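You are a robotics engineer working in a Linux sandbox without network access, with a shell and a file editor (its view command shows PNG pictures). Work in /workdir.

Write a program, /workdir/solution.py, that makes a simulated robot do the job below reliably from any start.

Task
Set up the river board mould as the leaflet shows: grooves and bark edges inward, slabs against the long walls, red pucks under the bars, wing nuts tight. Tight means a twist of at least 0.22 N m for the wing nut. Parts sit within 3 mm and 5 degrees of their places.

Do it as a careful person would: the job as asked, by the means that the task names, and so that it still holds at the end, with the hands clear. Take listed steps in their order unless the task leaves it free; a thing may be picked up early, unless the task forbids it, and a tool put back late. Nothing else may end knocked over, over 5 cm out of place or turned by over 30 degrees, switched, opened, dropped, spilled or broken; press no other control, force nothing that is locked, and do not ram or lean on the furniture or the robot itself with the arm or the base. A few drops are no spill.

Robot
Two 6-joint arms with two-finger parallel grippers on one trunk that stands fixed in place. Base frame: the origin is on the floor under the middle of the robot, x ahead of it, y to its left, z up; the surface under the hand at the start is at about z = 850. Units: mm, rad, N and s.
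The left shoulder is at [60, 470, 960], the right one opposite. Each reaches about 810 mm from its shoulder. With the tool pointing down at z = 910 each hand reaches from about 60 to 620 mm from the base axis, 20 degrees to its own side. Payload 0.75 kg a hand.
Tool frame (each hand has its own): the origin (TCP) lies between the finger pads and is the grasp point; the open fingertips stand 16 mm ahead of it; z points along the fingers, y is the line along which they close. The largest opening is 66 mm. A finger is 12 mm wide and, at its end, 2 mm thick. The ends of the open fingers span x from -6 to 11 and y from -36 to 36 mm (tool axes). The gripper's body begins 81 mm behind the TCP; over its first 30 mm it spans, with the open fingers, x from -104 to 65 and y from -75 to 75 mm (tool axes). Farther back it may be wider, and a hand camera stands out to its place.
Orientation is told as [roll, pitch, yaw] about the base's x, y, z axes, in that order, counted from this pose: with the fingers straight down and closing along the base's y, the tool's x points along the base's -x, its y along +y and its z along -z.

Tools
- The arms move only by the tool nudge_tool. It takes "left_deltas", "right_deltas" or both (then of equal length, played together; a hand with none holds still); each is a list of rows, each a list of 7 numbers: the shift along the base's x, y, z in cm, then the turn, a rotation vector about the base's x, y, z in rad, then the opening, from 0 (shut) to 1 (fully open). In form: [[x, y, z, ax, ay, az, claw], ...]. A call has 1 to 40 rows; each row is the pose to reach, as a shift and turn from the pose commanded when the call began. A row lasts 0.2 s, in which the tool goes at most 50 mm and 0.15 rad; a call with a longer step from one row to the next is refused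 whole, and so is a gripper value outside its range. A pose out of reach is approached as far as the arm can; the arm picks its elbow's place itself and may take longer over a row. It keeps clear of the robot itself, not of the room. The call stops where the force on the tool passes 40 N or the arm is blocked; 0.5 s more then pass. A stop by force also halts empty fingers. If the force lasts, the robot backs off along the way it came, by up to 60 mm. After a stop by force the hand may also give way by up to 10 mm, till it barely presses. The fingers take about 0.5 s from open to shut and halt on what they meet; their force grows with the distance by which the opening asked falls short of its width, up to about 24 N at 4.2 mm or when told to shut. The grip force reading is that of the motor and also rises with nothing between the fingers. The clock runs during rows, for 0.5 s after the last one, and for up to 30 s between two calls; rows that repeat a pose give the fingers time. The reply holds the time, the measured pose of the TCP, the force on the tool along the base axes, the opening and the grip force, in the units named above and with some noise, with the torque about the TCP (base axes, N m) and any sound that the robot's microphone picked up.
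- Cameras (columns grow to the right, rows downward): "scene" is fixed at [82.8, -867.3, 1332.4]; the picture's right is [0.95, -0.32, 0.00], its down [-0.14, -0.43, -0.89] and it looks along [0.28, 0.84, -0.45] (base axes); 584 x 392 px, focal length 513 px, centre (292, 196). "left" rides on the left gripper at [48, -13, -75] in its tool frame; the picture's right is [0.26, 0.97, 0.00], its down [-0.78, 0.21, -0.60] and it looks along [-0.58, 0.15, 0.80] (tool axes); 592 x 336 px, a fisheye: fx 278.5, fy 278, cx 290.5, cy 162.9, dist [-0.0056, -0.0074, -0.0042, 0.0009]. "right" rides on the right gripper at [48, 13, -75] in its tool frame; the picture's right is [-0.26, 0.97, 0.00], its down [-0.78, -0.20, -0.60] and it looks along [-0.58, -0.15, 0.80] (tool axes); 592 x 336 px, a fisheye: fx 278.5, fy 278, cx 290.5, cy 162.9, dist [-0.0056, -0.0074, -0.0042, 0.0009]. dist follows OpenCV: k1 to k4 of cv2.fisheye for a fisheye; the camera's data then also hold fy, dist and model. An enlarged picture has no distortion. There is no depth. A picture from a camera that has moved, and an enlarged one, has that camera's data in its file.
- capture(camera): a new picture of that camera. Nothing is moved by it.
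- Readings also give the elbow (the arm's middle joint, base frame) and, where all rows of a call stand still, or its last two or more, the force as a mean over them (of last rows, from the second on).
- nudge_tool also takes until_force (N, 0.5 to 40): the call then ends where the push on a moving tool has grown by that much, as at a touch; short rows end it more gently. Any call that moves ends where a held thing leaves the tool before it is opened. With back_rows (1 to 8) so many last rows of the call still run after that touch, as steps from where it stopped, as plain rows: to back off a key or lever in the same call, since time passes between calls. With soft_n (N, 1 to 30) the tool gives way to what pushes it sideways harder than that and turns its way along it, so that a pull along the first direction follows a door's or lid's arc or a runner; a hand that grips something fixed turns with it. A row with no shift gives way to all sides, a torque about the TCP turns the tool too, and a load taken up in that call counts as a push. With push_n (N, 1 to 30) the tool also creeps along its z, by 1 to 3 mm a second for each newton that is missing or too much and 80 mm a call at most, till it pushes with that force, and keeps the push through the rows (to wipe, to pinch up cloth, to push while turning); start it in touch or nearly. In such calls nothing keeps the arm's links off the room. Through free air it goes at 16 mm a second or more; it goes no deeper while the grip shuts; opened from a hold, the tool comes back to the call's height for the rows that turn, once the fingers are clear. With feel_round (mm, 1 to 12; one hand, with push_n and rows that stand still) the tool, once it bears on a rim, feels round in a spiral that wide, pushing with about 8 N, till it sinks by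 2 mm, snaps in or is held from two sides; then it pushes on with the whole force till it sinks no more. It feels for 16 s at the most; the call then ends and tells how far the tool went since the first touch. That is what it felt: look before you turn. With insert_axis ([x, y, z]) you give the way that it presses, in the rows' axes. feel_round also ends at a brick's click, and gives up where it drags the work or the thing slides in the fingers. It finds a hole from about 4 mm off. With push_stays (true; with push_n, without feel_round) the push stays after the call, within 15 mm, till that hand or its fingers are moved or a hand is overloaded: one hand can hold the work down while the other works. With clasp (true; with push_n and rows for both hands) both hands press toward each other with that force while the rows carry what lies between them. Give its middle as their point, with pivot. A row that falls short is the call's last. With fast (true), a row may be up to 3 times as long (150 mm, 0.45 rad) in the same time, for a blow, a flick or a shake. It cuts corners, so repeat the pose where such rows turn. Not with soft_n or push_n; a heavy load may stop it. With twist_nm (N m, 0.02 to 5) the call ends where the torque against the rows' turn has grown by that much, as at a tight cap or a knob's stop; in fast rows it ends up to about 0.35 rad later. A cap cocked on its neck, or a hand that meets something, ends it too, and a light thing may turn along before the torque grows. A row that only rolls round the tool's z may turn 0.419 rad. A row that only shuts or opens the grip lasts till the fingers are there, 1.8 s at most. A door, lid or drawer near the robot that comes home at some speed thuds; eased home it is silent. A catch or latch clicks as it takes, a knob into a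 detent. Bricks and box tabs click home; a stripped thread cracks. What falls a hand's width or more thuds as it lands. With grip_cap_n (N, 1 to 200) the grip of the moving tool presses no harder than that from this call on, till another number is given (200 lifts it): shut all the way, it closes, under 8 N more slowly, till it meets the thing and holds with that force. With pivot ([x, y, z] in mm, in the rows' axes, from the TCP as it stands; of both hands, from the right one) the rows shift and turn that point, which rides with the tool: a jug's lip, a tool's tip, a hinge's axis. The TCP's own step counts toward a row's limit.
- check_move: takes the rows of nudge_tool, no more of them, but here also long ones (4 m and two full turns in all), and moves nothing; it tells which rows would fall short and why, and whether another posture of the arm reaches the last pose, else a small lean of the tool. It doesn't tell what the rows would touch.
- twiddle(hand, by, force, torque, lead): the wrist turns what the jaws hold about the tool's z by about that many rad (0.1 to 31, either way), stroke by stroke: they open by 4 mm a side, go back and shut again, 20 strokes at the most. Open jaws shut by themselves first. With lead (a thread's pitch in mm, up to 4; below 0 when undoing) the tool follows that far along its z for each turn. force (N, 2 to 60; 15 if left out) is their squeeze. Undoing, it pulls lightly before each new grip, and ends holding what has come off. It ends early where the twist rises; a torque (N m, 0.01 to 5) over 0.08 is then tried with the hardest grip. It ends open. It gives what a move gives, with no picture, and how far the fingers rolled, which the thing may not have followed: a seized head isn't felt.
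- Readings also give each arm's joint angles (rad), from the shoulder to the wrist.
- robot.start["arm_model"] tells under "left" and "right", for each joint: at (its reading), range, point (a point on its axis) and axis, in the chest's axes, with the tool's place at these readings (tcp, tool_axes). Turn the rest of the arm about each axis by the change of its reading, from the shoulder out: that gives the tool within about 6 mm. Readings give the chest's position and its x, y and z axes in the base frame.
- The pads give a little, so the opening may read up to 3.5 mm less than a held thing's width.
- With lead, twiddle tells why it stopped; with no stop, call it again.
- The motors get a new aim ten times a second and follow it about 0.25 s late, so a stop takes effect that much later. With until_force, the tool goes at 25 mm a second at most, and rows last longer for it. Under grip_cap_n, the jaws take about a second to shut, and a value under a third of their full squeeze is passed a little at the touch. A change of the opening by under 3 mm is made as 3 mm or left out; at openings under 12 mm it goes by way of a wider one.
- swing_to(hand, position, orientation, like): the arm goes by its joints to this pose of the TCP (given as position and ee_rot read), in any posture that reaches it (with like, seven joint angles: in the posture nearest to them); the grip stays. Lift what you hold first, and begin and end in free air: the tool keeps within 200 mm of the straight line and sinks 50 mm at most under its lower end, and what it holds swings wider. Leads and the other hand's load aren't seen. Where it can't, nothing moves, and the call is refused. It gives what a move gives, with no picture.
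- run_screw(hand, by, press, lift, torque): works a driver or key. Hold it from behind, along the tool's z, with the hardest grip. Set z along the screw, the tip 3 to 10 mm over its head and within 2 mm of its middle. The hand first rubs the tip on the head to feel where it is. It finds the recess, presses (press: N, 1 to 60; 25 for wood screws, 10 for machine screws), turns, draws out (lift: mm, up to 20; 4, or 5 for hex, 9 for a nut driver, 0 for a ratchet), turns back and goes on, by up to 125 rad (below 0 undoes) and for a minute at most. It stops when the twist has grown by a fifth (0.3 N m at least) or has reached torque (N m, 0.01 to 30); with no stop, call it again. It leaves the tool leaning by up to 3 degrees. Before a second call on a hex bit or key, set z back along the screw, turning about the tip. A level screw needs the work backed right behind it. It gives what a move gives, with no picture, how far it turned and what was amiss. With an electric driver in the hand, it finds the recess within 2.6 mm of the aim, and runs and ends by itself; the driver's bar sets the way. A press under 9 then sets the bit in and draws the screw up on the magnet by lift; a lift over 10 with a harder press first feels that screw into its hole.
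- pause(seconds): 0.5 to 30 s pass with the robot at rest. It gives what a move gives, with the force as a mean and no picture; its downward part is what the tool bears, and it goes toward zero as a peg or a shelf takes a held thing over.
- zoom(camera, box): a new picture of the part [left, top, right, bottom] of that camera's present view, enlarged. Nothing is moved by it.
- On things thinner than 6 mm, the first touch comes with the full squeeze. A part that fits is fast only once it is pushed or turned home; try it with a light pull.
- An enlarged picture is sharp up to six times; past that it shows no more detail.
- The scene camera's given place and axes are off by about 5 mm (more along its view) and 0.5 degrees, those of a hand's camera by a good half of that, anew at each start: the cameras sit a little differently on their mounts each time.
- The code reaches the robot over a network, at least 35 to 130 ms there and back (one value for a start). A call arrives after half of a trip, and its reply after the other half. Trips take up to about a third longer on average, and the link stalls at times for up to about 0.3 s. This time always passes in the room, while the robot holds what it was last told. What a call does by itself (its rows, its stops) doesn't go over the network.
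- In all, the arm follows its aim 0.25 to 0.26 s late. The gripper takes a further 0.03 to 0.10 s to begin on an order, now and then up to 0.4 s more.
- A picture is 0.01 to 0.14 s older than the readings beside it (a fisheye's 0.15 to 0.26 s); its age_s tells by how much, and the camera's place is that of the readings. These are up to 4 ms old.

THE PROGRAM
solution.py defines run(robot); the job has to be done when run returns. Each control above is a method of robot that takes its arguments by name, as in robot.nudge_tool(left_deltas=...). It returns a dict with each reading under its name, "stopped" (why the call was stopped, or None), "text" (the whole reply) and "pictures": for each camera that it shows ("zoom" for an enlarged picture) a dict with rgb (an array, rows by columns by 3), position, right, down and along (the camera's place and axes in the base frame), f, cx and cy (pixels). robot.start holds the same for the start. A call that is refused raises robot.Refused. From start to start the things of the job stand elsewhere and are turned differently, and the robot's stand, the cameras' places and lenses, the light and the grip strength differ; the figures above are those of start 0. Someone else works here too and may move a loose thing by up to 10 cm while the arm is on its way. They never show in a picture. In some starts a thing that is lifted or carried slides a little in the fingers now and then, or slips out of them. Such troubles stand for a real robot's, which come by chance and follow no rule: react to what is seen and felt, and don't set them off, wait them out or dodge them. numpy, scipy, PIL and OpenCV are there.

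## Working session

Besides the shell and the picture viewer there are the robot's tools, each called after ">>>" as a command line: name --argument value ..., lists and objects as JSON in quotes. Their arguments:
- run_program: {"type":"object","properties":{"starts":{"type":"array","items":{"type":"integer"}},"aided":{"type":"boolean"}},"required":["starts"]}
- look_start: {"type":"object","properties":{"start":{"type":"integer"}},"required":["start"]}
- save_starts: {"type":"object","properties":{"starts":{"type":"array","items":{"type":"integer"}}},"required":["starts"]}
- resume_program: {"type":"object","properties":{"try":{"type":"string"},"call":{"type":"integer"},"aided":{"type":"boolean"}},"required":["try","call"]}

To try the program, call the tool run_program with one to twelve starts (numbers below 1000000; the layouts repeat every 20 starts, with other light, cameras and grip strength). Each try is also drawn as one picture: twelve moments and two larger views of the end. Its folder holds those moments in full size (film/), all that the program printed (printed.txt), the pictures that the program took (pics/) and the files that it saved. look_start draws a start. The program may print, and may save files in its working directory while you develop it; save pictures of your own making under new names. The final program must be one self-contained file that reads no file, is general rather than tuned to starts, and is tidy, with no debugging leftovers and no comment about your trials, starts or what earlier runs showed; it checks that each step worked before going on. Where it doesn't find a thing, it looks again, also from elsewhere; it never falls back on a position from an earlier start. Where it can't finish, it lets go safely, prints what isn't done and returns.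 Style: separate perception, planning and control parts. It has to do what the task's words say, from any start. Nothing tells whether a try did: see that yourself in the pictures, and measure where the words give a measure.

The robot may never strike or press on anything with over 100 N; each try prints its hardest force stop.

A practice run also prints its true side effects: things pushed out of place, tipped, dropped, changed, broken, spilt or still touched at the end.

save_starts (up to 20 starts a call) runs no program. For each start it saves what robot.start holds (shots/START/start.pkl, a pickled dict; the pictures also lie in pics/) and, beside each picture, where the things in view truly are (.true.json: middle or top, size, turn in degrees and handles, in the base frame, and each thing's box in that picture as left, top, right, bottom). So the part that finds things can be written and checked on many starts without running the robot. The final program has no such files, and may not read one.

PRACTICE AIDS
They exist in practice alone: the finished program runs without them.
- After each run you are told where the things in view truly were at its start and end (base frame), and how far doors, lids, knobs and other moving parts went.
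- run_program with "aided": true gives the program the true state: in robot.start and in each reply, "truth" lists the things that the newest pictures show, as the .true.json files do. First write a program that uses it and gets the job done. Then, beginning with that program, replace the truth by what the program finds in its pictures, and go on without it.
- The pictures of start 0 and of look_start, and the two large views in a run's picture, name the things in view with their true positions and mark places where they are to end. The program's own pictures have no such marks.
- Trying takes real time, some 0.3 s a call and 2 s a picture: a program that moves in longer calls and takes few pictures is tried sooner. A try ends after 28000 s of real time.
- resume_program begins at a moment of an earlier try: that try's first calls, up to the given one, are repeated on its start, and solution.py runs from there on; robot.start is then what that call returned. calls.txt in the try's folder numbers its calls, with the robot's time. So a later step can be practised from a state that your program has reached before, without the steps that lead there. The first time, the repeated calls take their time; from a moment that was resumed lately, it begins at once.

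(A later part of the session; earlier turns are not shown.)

```bash
cd /workdir; cat src/i_plan.py
```

```text
from h_space import *
# ======================================================================================
# Planning 2: where each part belongs, and the grasps and stopovers that take it there
# ======================================================================================

FLIPPED, ON_END = rot(EX * np.pi), rot(EY * np.pi / 2)
SLAB_Y = STUD_Y - LONG_WALL[1] / 2 - SLAB_BACK
SLAB_GAP = 23.0
BAR_TOP = LONG_WALL[2] + BAR[2]
NUT_START = STUD_TOP - 9.0


def alike(kind, T, period=None):
    """The poses in which a part looks the same as at T."""
    turns = [rot_z(yaw) for yaw in np.arange(0, 2 * np.pi - 0.01, period or kind.period or 15 * DEG)]
    if kind in (END, CLAMP):
        turns += [R @ FLIPPED for R in turns]
    return T[..., None, :, :] @ np.array([turned(np.eye(4), R, kind.shape.centre * EZ) for R in turns])


class Place:
    """Where a part belongs in the mould's frame. It is set down at the offset from there, straight
    down from the height entry."""

    def __init__(self, kind, position, yaw, entry, offset=(0, 0, 0)):
        self.kind, self.T, self.entry, self.offset = kind, pose(position, rot_z(yaw)), entry, np.array(offset, float)

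    def poses(self, mould):
        """All poses that the part may be set down in."""
        return alike(self.kind, mould @ shifted(self.T, self.offset), 15 * DEG if self.kind is NUT else None)


def leaflet():
    """The places to fill, step by step."""
    sides, corners = (-1, 1), list(itertools.product((-1, 1), (1, -1)))
    return [[Place(LONG, (0, y * STUD_Y, 0), np.pi * (y > 0), STUD_TOP) for y in sides],
            [Place(END, (x * (GROOVE[0] + GROOVE[1]) / 2, 0, 0), np.pi / 2, LONG_WALL[2]) for x in sides],
            [Place(kind, (0, y * SLAB_Y, 0), np.pi * (y > 0), END_WALL[2], (0, -y * SLAB_GAP, 0))
             for kind, y in ((WALNUT_SLAB, -1), (ASH_SLAB, 1))],
            [Place(PUCK, (x * STUD_X, y * PUCK_Y, SLAB_HEIGHT), 0, 10) for x, y in corners],
            [Place(CLAMP, (x * STUD_X, 0, LONG_WALL[2]), np.pi / 2, STUD_TOP - LONG_WALL[2]) for x in sides],
            [Place(WASHER, (x * STUD_X, y * STUD_Y, BAR_TOP), 0, STUD_TOP - BAR_TOP) for x, y in corners],
            [Place(NUT, (x * STUD_X, y * STUD_Y, BAR_TOP + WASHER_HEIGHT), 0, STUD_TOP - NUT_START,
                   (0, 0, NUT_START - BAR_TOP - WASHER_HEIGHT)) for x, y in corners]]


def misplacement(mould, part, place):
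    """The step from a place to a part's pose, in the mould's axes. Turns that don't show are left out."""
    poses = alike(part.kind, place.T)
    steps = np.array([step_between(T, inv(mould) @ part.T) for T in poses])
    step = steps[np.linalg.norm(steps[:, 3:], axis=1).argmin()]
    return step * [1, 1, 1, 1, 1, part.shape.radius > 50]


def pinches(kind):
    """The ways to pinch a part: the point between the pads, the line along which they close, the
    width there, and how far the fingertips reach past the point."""
    if kind is LONG:
        return [((x, 0, 28), EY, LONG_WALL[1], 8) for x in range(-60, 61, 15)]
    if kind is END:
        return [((x, 0, 20), axis, width, 4) for x in (-55, -25, 0, 25, 55) for axis, width in ((EY, END_WALL[1]), (EZ, END_WALL[2]))]
    if kind in (ASH_SLAB, WALNUT_SLAB):
        widths = ASH_WIDTHS if kind is ASH_SLAB else WALNUT_WIDTHS
        xs = np.linspace(-SLAB_LENGTH / 2, SLAB_LENGTH / 2, len(widths))
        return [((xs[i], widths[i] / 2 - SLAB_BACK, 17), EY, widths[i], 5) for i in range(5, len(widths) - 5)
                if abs(widths[i + 1] - widths[i - 1]) < 3]
    if kind is CLAMP:
        return [((x, 0, 8), EY, BAR[1], 4) for x in range(0, 46, 15)]
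    if kind is NUT:
        return [((0, 0, 6.5), EY, 2 * HUB_RADIUS, 3.5), ((0, 0, 16), EX, 2 * WING[2][0], 4)]
    radius, height = (PUCK_RADIUS, PUCK_HEIGHT) if kind is PUCK else (WASHER_RADIUS, WASHER_HEIGHT)
    return [((0, 0, height / 2), EY, 2 * radius, 3.5)]


@functools.lru_cache(maxsize=None)
class Grasps:
    """The tool's poses in a part's frame, with the point and width pinched and a cost for the twist in the grip."""

    def __init__(self, kind):
        rows = []
        leans = range(-180, 180, 15) if kind is END else range(-60, 61, 5) if kind is NUT else range(-40, 41, 5)
        for (point, closing, width, sink), side, lean in itertools.product(pinches(kind), (1, -1) if kind.period == 2 * np.pi or kind is CLAMP else (1,), leans):
            z = rot(closing * lean * DEG) @ (-EY if closing[2] else -EZ)
            R = np.c_[np.cross(side * closing, z), side * closing, z]
            T = pose(point - R @ (TIP - [0.3, 0, sink]), R)
            body = apply(T, gripper_clouds(round(width))[1])
            if min(solid.distance(body).min() for solid in kind.shape.solids) > 4:
                rows.append((T, point, width, 2 * (kind.mass * point[0] / 16) ** 2 + (point[0] / 100) ** 2 + 3 * (kind is NUT and width > 20)))
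        self.poses, self.points, self.widths, self.costs = map(np.array, zip(*rows))


def lean_cost(tool_z, tool_x):
    """Steep tools and steep views from the camera are preferred."""
    lean, sight = (np.arccos(np.clip(-v[..., 2], -1, 1)) for v in (tool_z, 0.9 * tool_z - 0.436 * tool_x))
    return np.where(lean < 62 * DEG, 2 * lean ** 2 + sight ** 2, np.inf)


def fitting(relief, kind, tools, openings):
    """How well open grippers fit in among the things: a cost, and how far each has to rise to clear the support."""
    costs, lifts = np.zeros(len(tools)), np.zeros(len(tools))
    openings = np.minimum(np.rint(openings), FULL_OPENING)
    for opening in np.unique(openings):
        some = openings == opening
        fingers, body = (apply(tools[some], cloud) for cloud in gripper_clouds(opening))
        lift = np.maximum(relief.rise(fingers, 1.5) + (0 if kind is WASHER else 2), 0)
        tight = 0.5 * (relief.rise(fingers, 3) > lift + 1) + 0.4 * (relief.rise(fingers, 6) > lift + 1) \
            + 1.0 * (relief.rise(body, 12) + 12 > lift)
        costs[some] = np.where((lift < 6) & (relief.rise(body, 6) + 5 < lift), tight + 0.05 * lift, np.inf)
        lifts[some] = lift
    return costs, lifts


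def tool_costs(hand, relief, kind, tools, entry, openings):
    """What it costs a hand to come straight down from the height entry to each of the poses, and the rises."""
    costs, lifts = lean_cost(tools[:, :3, 2], tools[:, :3, 0]), np.zeros(len(tools))
    costs[np.linalg.norm(hand.chain.wrist(tools), axis=1) > sum(hand.chain.lengths[1:3]) + 15] = np.inf
    some = np.isfinite(costs)
    if some.any():
        costs[some] += np.maximum(*(strain(hand.chain, hand.angles_for(lifted(tools[some], height))) for height in (0, entry)))
        some = np.isfinite(costs)
        tight, lifts[some] = fitting(relief, kind, tools[some], openings[some])
        costs[some] += tight
    return costs, lifts


class Options:
    """What each hand's grasps cost on a part, with the tool's poses and openings. Of the part's
    poses, the skews about its length and the gaps beside it, the best one counts."""

    def __init__(self, hands, relief, kind, poses, entry, gaps, skews=(0,)):
        grasps, tried = Grasps(kind), []
        count = len(grasps.costs)
        for skew, (rank, gap) in itertools.product(skews, enumerate(gaps)):
            tools = (poses[:, None] @ turned(grasps.poses, rot(EX * skew), grasps.points.mean(0))).reshape(-1, 4, 4)
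            openings = np.tile(np.minimum(grasps.widths + 2 * gap + 45 * abs(skew), FULL_OPENING), len(poses))
            extra = np.where(np.abs(poses[:, 2, :3] @ grasps.poses[:, :3, 1].T) < 0.15, grasps.costs, np.inf).ravel() \
                + 10 * skew ** 2 + 0.3 * bool(skew) + 0.6 * rank
            tried.append((tools, openings, extra))
        tools, openings, extra = map(np.concatenate, zip(*tried))
        some, rows = np.isfinite(extra), []
        for hand in hands:
            costs, lifts = extra.copy(), np.zeros(len(extra))
            more, lifts[some] = tool_costs(hand, relief, kind, tools[some], entry, openings[some])
            costs[some] += more
            best = costs.reshape(-1, count).argmin(0) * count + np.arange(count)
            rows.append((costs[best], lifted(tools[best], lifts[best]), openings[best], poses[best // count % len(poses)]))
        self.costs, self.tools, self.openings, self.poses = map(np.concatenate, zip(*rows))


def least_costs(hands, kind, poses):
    """Lower bounds of the costs of all grasps, for each of many sets of poses."""
    grasps = Grasps(kind)
    xs, ys, zs = (np.einsum('paij,gj->pagi', poses[..., :3, :3], grasps.poses[:, :3, i]).astype(np.float32) for i in range(3))
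    costs, bounds = np.where(np.abs(ys[..., 2]) < 0.15, grasps.costs + lean_cost(zs, xs), np.inf), []
    for hand in hands:
        wrists = apply(poses, apply(grasps.poses, [0, 0, -hand.chain.lengths[5]])) - hand.chain.shoulder
        spare = sum(hand.chain.lengths[1:3]) - np.linalg.norm(wrists, axis=-1)
        bounds.append((costs + np.where(spare > 3, 2 * np.maximum(1 - spare / 35, 0) ** 2, np.inf)).min(1))
    return np.hstack(bounds)


def stopovers(mould, part, relief, support):
    """Poses in which a part can be put down for a while, on the board or on what is already in place."""
    kind = part.kind
    rests = [UPRIGHT] + [ON_END] * bool(kind is END and abs(part.T[2, 1]) > 0.7)
    spots = box_corners((-330, -230, -110, -40, 0, 40, 110, 230, 280, 330), (-85, -47, 0, 47), (0,))
    grid = box_corners(np.linspace(-1, 1, 41 if kind.shape.radius > 50 else 9), np.linspace(-1, 1, 9), (0,))
    frames = (mould @ pose(spots[:, None], axis_turns(2, np.arange(0, kind.period + 0.01 - 15 * DEG * bool(kind.period), 15 * DEG)))).reshape(-1, 4, 4)
    corners = (grid[:, None, :2] * box_corners((-1, 1), (-1, 1), (0,))[:, :2]).min(-1) > (0.45 if kind.shape.radius > 50 else 0.9)
    found = []
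    for R in rests:
        footprints = apply(frames, grid * (np.ptp(kind.shape.corners @ R.T, axis=0) / 2 + (5 if R is UPRIGHT else 18)))
        borne = support.at(footprints) > relief.at(footprints, 6).max(1)[:, None] - 0.9
        steady = (borne[..., None] & corners).any(1).all(1)
        found += [lifted(frame @ kind.resting(R, 0), np.median(support.at(points)[bears]) - frame[2, 3])
                  for frame, points, bears in zip(frames[steady], footprints[steady], borne[steady])]
    return np.array(found).reshape(-1, 4, 4)


class Move:
    """One hand picks a part up and puts it down in a place, or else at a stopover."""

    def __init__(self, part, hands, start, choice, place, stopover, cost):
        grasps = Grasps(part.kind)
        h, g = divmod(choice, len(grasps.costs))
        self.part, self.hand, self.place, self.stopover, self.cost = part, hands[h], place, stopover, cost
        self.opening, self.width = start.openings[choice], grasps.widths[g]
        self.grasp = inv(part.T) @ start.tools[choice]
        labels = inv(part.T) @ start.poses[choice]
        self.point, self.closing = apply(labels, grasps.points[g]), labels[:3, :3] @ grasps.poses[g, :3, 1]


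class Planner:
    """Finds the first move of the cheapest way, by at most two stopovers, from a part's pose to one of the places."""

    STOPOVER = 5.0

    def __init__(self, scene, plate, kind, places):
        self.scene, self.mould, self.kind, self.hands, self.places = scene, plate.T, kind, scene.hands, places
        self.fixed = [plate] + [p for p in scene.parts if p.place]
        self.parts = [p for p in scene.parts if p.kind is kind and not p.place]
        relief = Relief(self.mould, [p for p in scene.parts if p not in self.parts])
        self.ends = np.array([self._end_costs(relief, place) for place in places])

    def _end_costs(self, relief, place):
        costs = Options(self.hands, relief, self.kind, place.poses(self.mould), place.entry + 8, (3,)).costs
        if self.kind is NUT:
            grasps = Grasps(NUT)
            costs += np.tile(np.where(grasps.widths < 20, 8 * np.arccos(-grasps.poses[:, 2, 2]) ** 2, np.inf), len(self.hands))
        return costs

    def _start(self, relief, part):
        skews = np.arange(-24, 25, 8) * DEG if self.kind is LONG and part.T[2, 2] > 0.9 else (0,)
        options = Options(self.hands, relief, self.kind, alike(self.kind, part.T), 25, (7, 4), skews)
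        options.costs += np.random.default_rng(part.setbacks).random(len(options.costs)) * max(part.setbacks - 1, 0)
        return options

    def _direct(self, part, start):
        totals = self.ends + start.costs
        place, choice = np.unravel_index(totals.argmin(), totals.shape)
        return Move(part, self.hands, start, choice, self.places[place], None, totals.min())

    def _by_stopover(self, part, start, limit):
        """The best move to a stopover, if the whole way costs less than the limit. Stopovers are
        rated by lower bounds, and checked in full only when they are on the best way."""
        relief = Relief(self.mould, [p for p in self.scene.parts if p is not part])
        poses = alike(self.kind, stopovers(self.mould, part, relief, Relief(self.mould, self.fixed)))
        costs, checked, last = least_costs(self.hands, self.kind, poses), np.zeros(len(poses), bool), self.ends.min(0)
        while len(poses):
            one = (costs + last).min(1) + self.STOPOVER
            onward = costs + one[:, None]
            two = (costs + onward.min(0)).min(1) + self.STOPOVER
            totals = (costs + start.costs).min(1) + np.minimum(one, two)
            first = totals.argmin()
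            if totals[first] >= limit:
                break
            needed = [first] + [(onward + costs[first]).min(1).argmin()] * bool(two[first] < one[first])
            if checked[needed].all():
                return Move(part, self.hands, start, (costs[first] + start.costs).argmin(), None, poses[first, 0], totals[first])
            for i in needed:
                if not checked[i]:
                    exact = Options(self.hands, relief, self.kind, poses[i], 25, (7,)).costs
                    costs[i], checked[i] = np.maximum(exact - 0.5, costs[i]), True
        return None

    def next_move(self):
        """The move to make next, or None if no part can be brought to a place."""
        relief, starts, best = Relief(self.mould, self.scene.parts), {}, None
        for part in sorted(self.parts, key=lambda part: norm(part.at - self.mould[:3, 3])):
            starts[part] = self._start(relief, part)
            move = self._direct(part, starts[part])
            best = move if best is None or move.cost < best.cost else best
            if best.cost < self.ends.min() + 1.5:
                break
        for part, start in sorted(starts.items(), key=lambda item: item[1].costs.min()):
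            if start.costs.min() + self.ends.min() + self.STOPOVER + 2 < best.cost:
                best = self._by_stopover(part, start, best.cost - 1) or best
        return best if best and np.isfinite(best.cost) else None


def best_release(hand, relief, poses, entry):
    """Of the poses for the held part, the one that suits the hand best, and its cost."""
    tools = poses @ inv(hand.part.grip)
    costs = tool_costs(hand, relief, hand.part.kind, tools, entry, np.full(len(tools), hand.opening + 5))[0]
    return poses[costs.argmin()], costs.min()


def steep_poses(hand, point, leans):
    """Poses of the tool with its tip at a point, leaning towards the shoulder and rolled every way."""
    turns, leans = (a.ravel() for a in np.meshgrid(np.arange(-165, 166, 15) * DEG, leans))
    R = rot_z(heading(point - hand.chain.shoulder)) @ axis_turns(1, -leans) @ axis_turns(2, turns) @ TOOL_DOWN
    return pose(point - R @ TIP, R)


def slab_gaps(mould, slab):
    """How far the two ends of a slab's sawn edge are from its long wall."""
    ends = apply(inv(mould @ slab.place.T) @ slab.T, [(x * SLAB_LENGTH / 2, -SLAB_BACK, 0) for x in (-1, 1)])
    return ends[:, 1] + SLAB_BACK


def plan_push(hands, relief, mould, slab):
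    """The hand, its pose in the river and the way to go, to push a slab against its long wall."""
    gaps, widths = slab_gaps(mould, slab), ASH_WIDTHS if slab.kind is ASH_SLAB else WALNUT_WIDTHS
    x = 70 * (gaps[1] - gaps[0]) / max(gaps.sum(), 1.0) + (-4 if slab.kind is ASH_SLAB else -2)
    bark = np.interp(x, np.linspace(-SLAB_LENGTH / 2, SLAB_LENGTH / 2, len(widths)), widths) - SLAB_BACK
    direction, options = -(mould @ slab.place.T)[:3, 1], []
    for hand, away in itertools.product(hands, (9, 13, 17)):
        tools = steep_poses(hand, apply(slab.T, (x, bark + away, SLAB_HEIGHT - 11)), np.arange(0, 41, 5) * DEG)
        costs, lifts = tool_costs(hand, relief, slab.kind, tools, 40, np.zeros(len(tools)))
        costs += strain(hand.chain, hand.angles_for(shifted(tools, direction * (gaps.mean() + away + 5)))) + 0.3 * lifts \
            + 0.5 * np.abs(np.sin(2 * np.arcsin(np.clip(tools[:, :3, 1] @ direction, -1, 1))))
        options.append((costs.min(), hand, lifted(tools, lifts)[costs.argmin()], away))
    cost, hand, tool, away = min(options, key=lambda option: option[0])
    trace('   push plan', hand.name, cost, away, x, gaps)
    return (hand, tool, direction, np.interp(x, (-SLAB_LENGTH / 2, SLAB_LENGTH / 2), gaps), away) if np.isfinite(cost) else None


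# How parts are led in. A row gives the shift along and across the part, the height of its lowest edge's middle over
# the entry, and the degrees by which its leading end and its leading side dip. The first row is the start, the others
# are steps from there. A level step ends at a touch.
STRAIGHT = [(0, 0, 3, 0, 0)]
INTO_GROOVES = [(-2.5, -3, 6, 1.5, 12), (0, 0, -12, 0, 0), (7, 0, 0, 0, 0), (0, 0, -2, -2, 0), (0, 6.5, 0, 0, 0),
                (0, 0, -7, 0.5, -7), (0, -0.5, -5, 0, -5)]
BETWEEN_WALLS = [(-4, 0, 10, 2.5, 0), (0, 0, -13, 0, 0), (9, 0, 0, 0, 0), (0, 0, -9, -2.5, 0), (-0.5, 0, -8, 0, 0)]
SPIRAL = [(r * np.cos(a), r * np.sin(a), 0) for r, a in zip(np.linspace(1.5, 4.5, 25), np.arange(25) * np.pi / 4)]


class Way:
    """How a kind of part goes into its place: the rows that lead it in, how closely it has to start,
    how far from its middle the points lie that have to meet the mould, and its play once it is in."""

    def __init__(self, kind, rows, tolerance, reach, play):
        self.kind, self.start, self.steps = kind, np.array(rows[0], float), np.array(rows[1:], float)
        self.tolerance, self.play, self.keys = tolerance, play, np.array([[-reach, 0, 0], [reach, 0, 0]], float)

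    def pose(self, T, row, ends=1, sides=1):
        """The part's pose at a row, where T is its pose at the entry."""
        along, size = T[:3, 0] * ends, np.ptp(self.kind.shape.corners, axis=0)
        across = np.cross(EZ, along) * sides
        edge = apply(T, self.kind.shape.centre) - EZ * size[2] / 2 + across * size[1] / 2
        x, y, z, pitch, roll = row
        return shifted(turned(T, rot(np.cross(EZ, along * pitch + across * roll) * DEG), edge), along * x + across * y + EZ * z)


WAYS = {way.kind: way for way in (
    Way(LONG, STRAIGHT, 0.9, STUD_X, 0.4), Way(END, INTO_GROOVES, 1.4, END_WALL[0] / 2, 0.5),
    Way(ASH_SLAB, BETWEEN_WALLS, 2.0, SLAB_LENGTH / 2, 1.5), Way(WALNUT_SLAB, BETWEEN_WALLS, 2.0, SLAB_LENGTH / 2, 1.5),
    Way(PUCK, STRAIGHT, 0.9, 0, 1.2), Way(CLAMP, STRAIGHT, 1.1, STUD_Y, 0.6), Way(WASHER, STRAIGHT, 0.7, 0, 0.4),
    Way(NUT, STRAIGHT, 0.7, 0, 0.3))}
```

```bash
cd /workdir; cat src/f_scene.py src/h_space.py
```

```text
from e_arm import *
# ======================================================================================
# Perception 2: one Kalman filter over the errors of both arms and the poses of all parts
# ======================================================================================


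class Hand:
    """Where an arm's tool and camera truly are: its chain, corrected by estimated errors."""

    JOINT, BASE, WRIST, MOUNT, DRIFT = (slice(a, b) for a, b in ((0, 22), (22, 25), (25, 31), (31, 37), (37, 43)))
    DRIFT_SPREAD = spread(0.35, 0.1)
    PRIOR = block_diag(np.diag((np.r_[1, 1, 1, 2.5, 2.5, 2.5, [0.25] * 6, 0.1, 0.2, 0.4, 0.4, 0.08, 0.15, 0.6, 0.6,
                                      0.25, 0.25] * DEG) ** 2),
                       np.eye(3) * 3.0 ** 2, spread(1.5, 1.0), spread(2.5, 0.3), DRIFT_SPREAD)

    def __init__(self, start, name):
        self.name, self.chain = name, Chain(start, name)
        self.errors = np.zeros(len(self.PRIOR))
        self.given_mount = inv(pose_from_readings(start, name)) @ pose_from_picture(start['pictures'][name])
        self.lens = start['pictures'][name]
        self.part = None
        self.read(start)
        self.drift_angles = self.angles

    def read(self, readings):
        self.angles = self.chain.angles_from(readings)
        self.opening = readings[self.name + '_width']

    def shift(self, step):
        self.errors = self.errors + step

    def _torques(self, frames, mass, centre, last=5):
        _, points, axes = frames
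        return (np.cross(centre[..., None, :] - points, -EZ) * axes).sum(-1) * (np.arange(6) <= last) * mass * 0.00981

    def own_torques(self, angles):
        """What the arm's own weight does to each joint, roughly, in N m."""
        T, points, _ = frames = self.chain.frames(angles)
        return self._torques(frames, 0.8, points[..., 1:3, :].mean(-2), 1) + self._torques(frames, 0.8, points[..., 2:5:2, :].mean(-2), 2) \
            + self._torques(frames, 0.9, apply(T, (-10, 0, -110)))

    def load_torques(self, angles):
        """What the weight of the held part does to each joint, in N m."""
        if not self.part:
            return np.zeros(angles.shape)
        frames = self.chain.frames(angles)
        return self._torques(frames, self.part.kind.mass, apply(frames[0] @ self.part.grip, self.part.shape.centre))

    def _joint_terms(self, angles):
        """What the joints' errors grow with: offsets, angles, own weight, the load, and play in the wrist."""
        own, load = self.own_torques(angles), self.load_torques(angles)
        causes = [(np.ones(angles.shape), 0, 6), (angles - self.chain.home, 0, 6), (own - [0, 6, 4, 0, 0, 0], 1, 5), (load, 1, 5),
                  (np.tanh((own + load) / 0.1), 3, 5)]
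        return np.concatenate([(size[..., None] * np.eye(6))[..., first:end] for size, first, end in causes], -1)

    def fade(self, angles):
        """How much of the error that the last picture left unexplained still holds at these angles."""
        return np.exp(-np.linalg.norm(angles - self.drift_angles, axis=-1) / 0.5)

    def tool_at(self, angles):
        T = self.chain.forward(angles + self._joint_terms(angles) @ self.errors[self.JOINT])
        T = T @ stepped(np.eye(4), self.errors[self.WRIST])
        return stepped(shifted(T, self.errors[self.BASE]), np.multiply.outer(self.fade(angles), self.errors[self.DRIFT]))

    def tool_rates(self, angles):
        terms = self._joint_terms(angles)
        joints = self.chain.jacobian(angles + terms @ self.errors[self.JOINT]) @ terms
        return np.c_[joints, np.eye(6, 3), own_axes(self.tool_at(angles)), np.zeros((6, 6)), np.eye(6) * self.fade(angles)]

    def angles_for(self, T):
        """The joint readings at which the tool is truly at T."""
        angles = self.chain.inverse(T)
        for _ in range(3):
            angles = self.chain.inverse(T @ inv(self.tool_at(angles)) @ self.chain.forward(angles))
        return angles

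    @property
    def tool(self):
        return self.tool_at(self.angles)

    @property
    def mount(self):
        return stepped(self.given_mount, self.errors[self.MOUNT])

    def gripper(self, T=None, opening=None):
        opening = self.opening if opening is None else opening
        return Body('gripper', gripper_shape(round(max(opening, 0), 1)), self.tool if T is None else T)


class Part(Body):
    """A thing of the kit. While a hand holds it, grip is its pose in that tool's frame. Once it is
    in its place, it goes wherever its base goes."""

    def __init__(self, kind, T):
        super().__init__(kind.name, kind.shape, T)
        self.kind, self.hand, self.grip, self.base, self.place = kind, None, None, None, None
        self.setbacks, self.tight = 0, False

    def shift(self, step):
        if self.hand:
            self.grip = stepped(self.grip, step)
        else:
            self.T = stepped(self.T, step)


class Shot(View):
    """A picture of a hand's camera, with the joint angles at which it was taken."""

    def __init__(self, hand, picture):
        super().__init__(picture, Frame(np.eye(4)))
        self.hand, self.opening, self.angles = hand, hand.opening, hand.angles
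        self.refresh()

    def refresh(self):
        tool = self.hand.tool_at(self.angles)
        self.camera.T = tool @ self.hand.mount
        self.screens = [self.hand.gripper(tool, self.opening)]
        return self


class Scene:
    def __init__(self, start):
        self.blocks, self.covariance = {}, np.zeros((0, 0))
        self.hands = [Hand(start, name) for name in ('left', 'right')]
        for hand in self.hands:
            self.reset(hand, Hand.PRIOR)
        self.parts = []

    def reset(self, thing, covariance):
        """Forget what was known about a thing's error, or take a new thing in."""
        if thing not in self.blocks:
            self.blocks[thing] = slice(len(self.covariance), len(self.covariance) + len(covariance))
            self.covariance = block_diag(self.covariance, covariance)
        block = self.blocks[thing]
        self.covariance[block], self.covariance[:, block] = 0, 0
        self.covariance[block, block] = covariance

    def loosen(self, part, covariance, pivot=None):
        """Allow for an unknown step of a part about a pivot, told in the tool's frame if it is held."""
        arm = np.eye(6) if pivot is None else lever(pivot, (part.grip if part.hand else part.T)[:3, 3])
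        self.covariance[self.blocks[part], self.blocks[part]] += arm @ covariance @ arm.T

    def loosen_hand(self, hand, covariance):
        self._renew_drift(hand)
        self.covariance[self._drift_block(hand), self._drift_block(hand)] += covariance

    def add(self, part, covariance):
        self.parts.append(part)
        self.reset(part, covariance)
        return part

    def _tool_rates(self, hand, origin):
        rates = np.zeros((6, len(self.covariance)))
        rates[:, self.blocks[hand]] = lever(hand.tool[:3, 3], origin) @ hand.tool_rates(hand.angles)
        return rates

    def _part_rates(self, part):
        rates = self._tool_rates(part.hand, part.at) if part.hand else np.zeros((6, len(self.covariance)))
        rates[:, self.blocks[part]] = own_axes(part.hand.tool) if part.hand else np.eye(6)
        if part.base:
            rates[:, self.blocks[part.base]] = lever(part.base.at, part.at)
        return rates

    def _redefine(self, part, rates):
        change = np.eye(len(self.covariance))
        change[self.blocks[part]] = rates
        self.covariance = change @ self.covariance @ change.T

    def attach(self, part, hand, grip):
        part.hand, part.grip, part.base, part.place, hand.part = hand, grip, None, None, part
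        self.reset(part, spread(0.01, 0.01))
        self.follow_hands()

    def detach(self, part):
        self.follow_hands()
        self._redefine(part, self._part_rates(part))
        part.hand.part = None
        part.hand = part.grip = None

    def set_level(self, part, T):
        """Take it as known that a part has the height and the tilt of T."""
        centre = apply(part.T, part.shape.centre)
        part.T = turned(part.T, rot_between(part.T[:3, :3] @ T[2, :3], EZ), centre)
        part.T = lifted(part.T, apply(T, part.shape.centre)[2] - centre[2])
        rates = np.zeros((6, len(self.covariance)))
        rates[:, self.blocks[part]] = np.diag([1, 1, 0, 0, 0, 1])
        self._redefine(part, rates)
        self.loosen(part, spread([0, 0, 0.3], [0.15, 0.15, 0]))

    def fix(self, part, base, place, T, play):
        """Take it that a part has been put in a place on its base: at T, give or take the play."""
        part.base, part.place, part.T = base, place, T
        self.reset(part, spread([play, play, 0.25], [0.1, 0.1, 60 * play / part.shape.radius]))

    def free(self, part):
        self._redefine(part, self._part_rates(part))
        part.base = part.place = None

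    def remove(self, part):
        if part.hand:
            self.detach(part)
        self.parts.remove(part)

    def follow_hands(self):
        for hand in self.hands:
            if hand.part:
                hand.part.T = hand.tool @ hand.part.grip

    def _drift_block(self, hand):
        return slice(self.blocks[hand].start + Hand.DRIFT.start, self.blocks[hand].start + Hand.DRIFT.stop)

    def _renew_drift(self, hand):
        fade, block = hand.fade(hand.angles), self._drift_block(hand)
        self.covariance[block] *= fade
        self.covariance[:, block] *= fade
        self.covariance[block, block] += (1 - fade ** 2) * Hand.DRIFT_SPREAD
        hand.errors[Hand.DRIFT] *= fade
        hand.drift_angles = hand.angles

    def catch_up(self, shot):
        """Allow for the hand's way since its last picture. Returns the covariance."""
        self._renew_drift(shot.hand)
        self.follow_hands()
        return self.covariance

    def fit(self, shot, parts=None, fingers=False, wide=False):
        """Fit a shot to the parts and the fingers. Nothing changes until the fit is accepted."""
        hand = shot.hand
        present, hand.angles = hand.angles, shot.angles
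        self.catch_up(shot)
        shot.refresh()
        parts = [p for p in (self.parts if parts is None else parts) if shot.shows(apply(p.T, p.shape.cloud)).any()]
        twins = [Body(p.name, p.shape, p.T) for p in parts]
        rates = [self._tool_rates(hand, shot.eye)] + [self._part_rates(p) for p in parts]
        start = self.blocks[hand].start
        rates[0][:, start + Hand.MOUNT.start:start + Hand.MOUNT.stop] = own_axes(hand.tool)
        if fingers:
            twins.append(shot.screens.pop())
            rates.append(self._tool_rates(hand, twins[-1].at))
        rates = np.vstack(rates)
        flaws = block_diag(spread(0.02, 0.01), *[spread(b.shape.flaw, b.shape.flaw / max(b.shape.radius, 20) / DEG) for b in twins])
        fit = Fit([shot], twins, [shot.camera, *twins], rates @ self.covariance @ rates.T + flaws,
                  [p for p in self.parts if p not in parts])
        fit.gain, fit.twins = self.covariance @ rates.T @ fit.stiffness, dict(zip(parts, twins))
        hand.angles = present
        return (fit.hunt() if wide else fit).settle()

    def accept(self, fit, trust=True):
        """Take a fit's steps over. Without trust they only give a better start for the next fit."""
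        change = fit.gain @ fit.strayed()
        for thing, block in self.blocks.items():
            thing.shift(change[block])
        for part in self.parts:
            if part.base:
                part.shift(lever(part.base.at, part.at) @ change[self.blocks[part.base]])
        if trust:
            self.covariance -= fit.gain @ (fit.covariance - np.linalg.inv(fit.information)) @ fit.gain.T
            self.covariance = (self.covariance + self.covariance.T) / 2
        self.follow_hands()
from g_search import *
# ======================================================================================
# Planning 1: free space, reach, routes and places to look from
# ======================================================================================

BOARD_TOP, TABLE_TOP = -PLATE_HEIGHT, -PLATE_HEIGHT - BOARD_THICKNESS
FURNITURE = solid_shape(box_corners(*BOARD, (TABLE_TOP, BOARD_TOP)))
KEEP_OUT = solid_shape(np.vstack([box_corners((-200, 300), (256, 520), (TABLE_TOP,)), box_corners((-200, 300), (405, 520), (300,))]),
                       box_corners((610, 800), (-150, 400), (TABLE_TOP, 150)), box_corners((-950, -770), (-150, 400), (TABLE_TOP, 150)))


class Relief:
    """The height of the table and all that stands on it, on a grid."""

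    CELL, LOW, SIZE = 1.5, np.array([90.0, -850.0]), (480, 1200)

    def __init__(self, mould, bodies):
        self.heights = np.full(self.SIZE, mould[2, 3] + TABLE_TOP, np.float32)
        self.grown = {0: self.heights}
        for shape, T in [(FURNITURE, mould), (KEEP_OUT, mould), *((body.shape, body.T) for body in bodies)]:
            for solid in shape.solids:
                self._draw(solid, T)

    def _cells(self, points):
        return np.array([np.clip((points[..., i] - self.LOW[i]) / self.CELL + 0.5, 0, self.SIZE[i] - 1).astype(np.int32) for i in (0, 1)])

    def _draw(self, solid, T):
        corners = apply(T, solid.corners)
        low, high = self._cells(corners.min(0)), self._cells(corners.max(0)) + 1
        xs, ys = ((np.arange(a, b) * self.CELL + start).astype(np.float32) for a, b, start in zip(low, high, self.LOW))
        xs, normals = xs[:, None], solid.normals @ T[:3, :3].T
        inside = functools.reduce(np.logical_and, (a * xs + c < 0.3 - b * ys for a, b, c in ConvexHull(corners[:, :2]).equations.tolist()))
        tops = ((d - a * xs - b * ys) / c for a, b, c, d in np.c_[normals, solid.offsets + normals @ T[:3, 3]].tolist() if c > 0.2)
        window = self.heights[low[0]:high[0], low[1]:high[1]]
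        np.maximum(window, functools.reduce(np.minimum, tops), out=window, where=inside)

    def at(self, points, margin=0):
        """The greatest height within margin of each point."""
        if margin not in self.grown:
            size = 2 * round(margin / self.CELL) + 1
            self.grown[margin] = cv2.dilate(self.heights, cv2.getStructuringElement(cv2.MORPH_ELLIPSE, (size, size)))
        return self.grown[margin][tuple(self._cells(points))]

    def rise(self, points, margin):
        """How far each cloud of points has to rise to be over all that lies within margin of it."""
        return (self.at(points, margin) - points[..., 2]).max(-1)


@functools.lru_cache(maxsize=None)
def gripper_clouds(opening):
    """Points on the fingers, and on the rest of the gripper."""
    solids = [*gripper_shape(opening).solids, Solid(CAMERA_BODY)]
    fingers = np.vstack([solid.surface_points(6.0) for solid in solids[0:3:2]])
    rest = np.vstack([solid.surface_points(14.0) for solid in [solids[1], *solids[3:]]])
    return thinned(fingers, 2.0), thinned(rest[rest[:, 2] > -170], 7.0)


def tool_cloud(hand, opening=None):
    """Points on the gripper and on what it holds, in the tool's frame."""
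    held = [apply(hand.part.grip, hand.part.shape.cloud)] if hand.part else []
    return np.vstack([*gripper_clouds(round(max(hand.opening if opening is None else opening, 0))), *held])


def strain(chain, angles):
    """A cost of postures that grows towards the arm's limits, and is infinite at them."""
    room = np.minimum(angles - chain.limits[0], chain.limits[1] - angles)
    cost = (np.maximum(1 - room / [0.3, 0.3, 0.45, 0.3, 0.3, 0.4], 0) ** 2 * [1, 1, 3, 1, 1, 1]).sum(-1)
    return np.where((room > [0.03, 0.03, 0.08, 0.03, 0.03, 0.1]).all(-1), cost, np.inf)


def raised_angles(hand, angles, heights):
    """Joint angles that hold the tool so much higher, and nearer to the shoulder where it is out of reach."""
    chain = hand.chain
    T = lifted(chain.forward(angles), heights)
    wrist = chain.wrist(T)
    reach = np.maximum(np.linalg.norm(chain.wrist(chain.forward(angles)), axis=-1), sum(chain.lengths[1:3]) - 10)
    share = np.sqrt(np.maximum(reach ** 2 - wrist[..., 2] ** 2, 1)) / np.linalg.norm(wrist[..., :2], axis=-1)
    raised = chain.inverse(shifted(T, wrist * [1, 1, 0] * (np.minimum(share, 1)[..., None] - 1)))
    return np.clip(angles + wrap(raised - angles), *chain.limits)


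def arched(heights):
    """The lowest arch that lies over a row of heights."""
    stations = np.arange(len(heights))
    points = np.vstack([np.c_[stations, heights], [[0, -1], [stations[-1], -1]]])
    corners = np.sort(ConvexHull(points).vertices)[:-2]
    return np.interp(stations, corners, heights[corners])


def route(hand, relief, goal, cloud, gap=22, margin=18):
    """A path of joint angles to the goal that arches over everything on the way."""
    direct = np.linspace(hand.angles, goal, int(np.abs(goal - hand.angles) @ [35, 35, 25, 12, 12, 9]) + 3)
    heights = np.zeros(len(direct))
    for _ in range(3):
        rise = relief.rise(apply(hand.tool_at(raised_angles(hand, direct, heights)), cloud), margin)
        heights = arched(np.clip(heights + rise + gap, heights, 250))
    return [*raised_angles(hand, direct, heights), goal]


def viewpoints(hand, target, distance, yaw=None):
    """Joint angles from which the camera sees the target clear of the fingers, the best first.
    Steep views are preferred, and the tool's yaw is to be near the given one."""
    radial = heading(target - hand.chain.shoulder)
    turns, leans = np.meshgrid(np.arange(-165, 166, 15) * DEG, np.arange(-20, 61, 5) * DEG)
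    turns, leans = turns.ravel(), leans.ravel()
    R = rot_z(radial) @ axis_turns(1, -leans) @ axis_turns(2, turns) @ TOOL_DOWN
    sight = R @ hand.mount[:3, :3] @ unit([0, -0.3, 1])
    angles = hand.chain.inverse(pose(target - sight * distance - R @ hand.mount[:3, 3], R))
    wanted = radial + wrap(-hand.angles[5]) if yaw is None else yaw
    cost = 4 * np.arccos(-sight[:, 2]) ** 2 + strain(hand.chain, angles) \
        + np.abs(wrap(radial + turns - wanted)) * (0.3 if yaw is None else 3)
    return [angles[i] for i in np.argsort(cost) if np.isfinite(cost[i])]


def lookout(hand, tool, targets):
    """A pose of the loaded tool near the given one, from which its camera sees past the load to the targets."""
    view = View(hand.lens, Frame(np.eye(4)))
    points = (targets[:, None] + box_corners((-7, 0, 7), (-7, 0, 7), (0, -8))).reshape(-1, 3)
    reach = np.linspace(-1, 1, 7) * (60 if hand.part.shape.radius > 50 else 30)
    shifts = box_corners(reach, reach, (0, 25))
    costs = np.linalg.norm(shifts, axis=1) / 120 + strain(hand.chain, hand.angles_for(shifted(tool, shifts))) / 4
    for i, T in enumerate(shifted(tool, shifts)):
        view.camera.T, view.screens = T @ hand.mount, [hand.gripper(T), Body('load', hand.part.shape, T @ hand.part.grip, 2)]
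        seen = (view.shows(points, 8) & ~view.hidden(points)).reshape(len(targets), -1).mean(1)
        costs[i] -= seen.max() + seen.mean()
    return shifted(tool, shifts[costs.argmin()]) if np.isfinite(costs.min()) else tool
```

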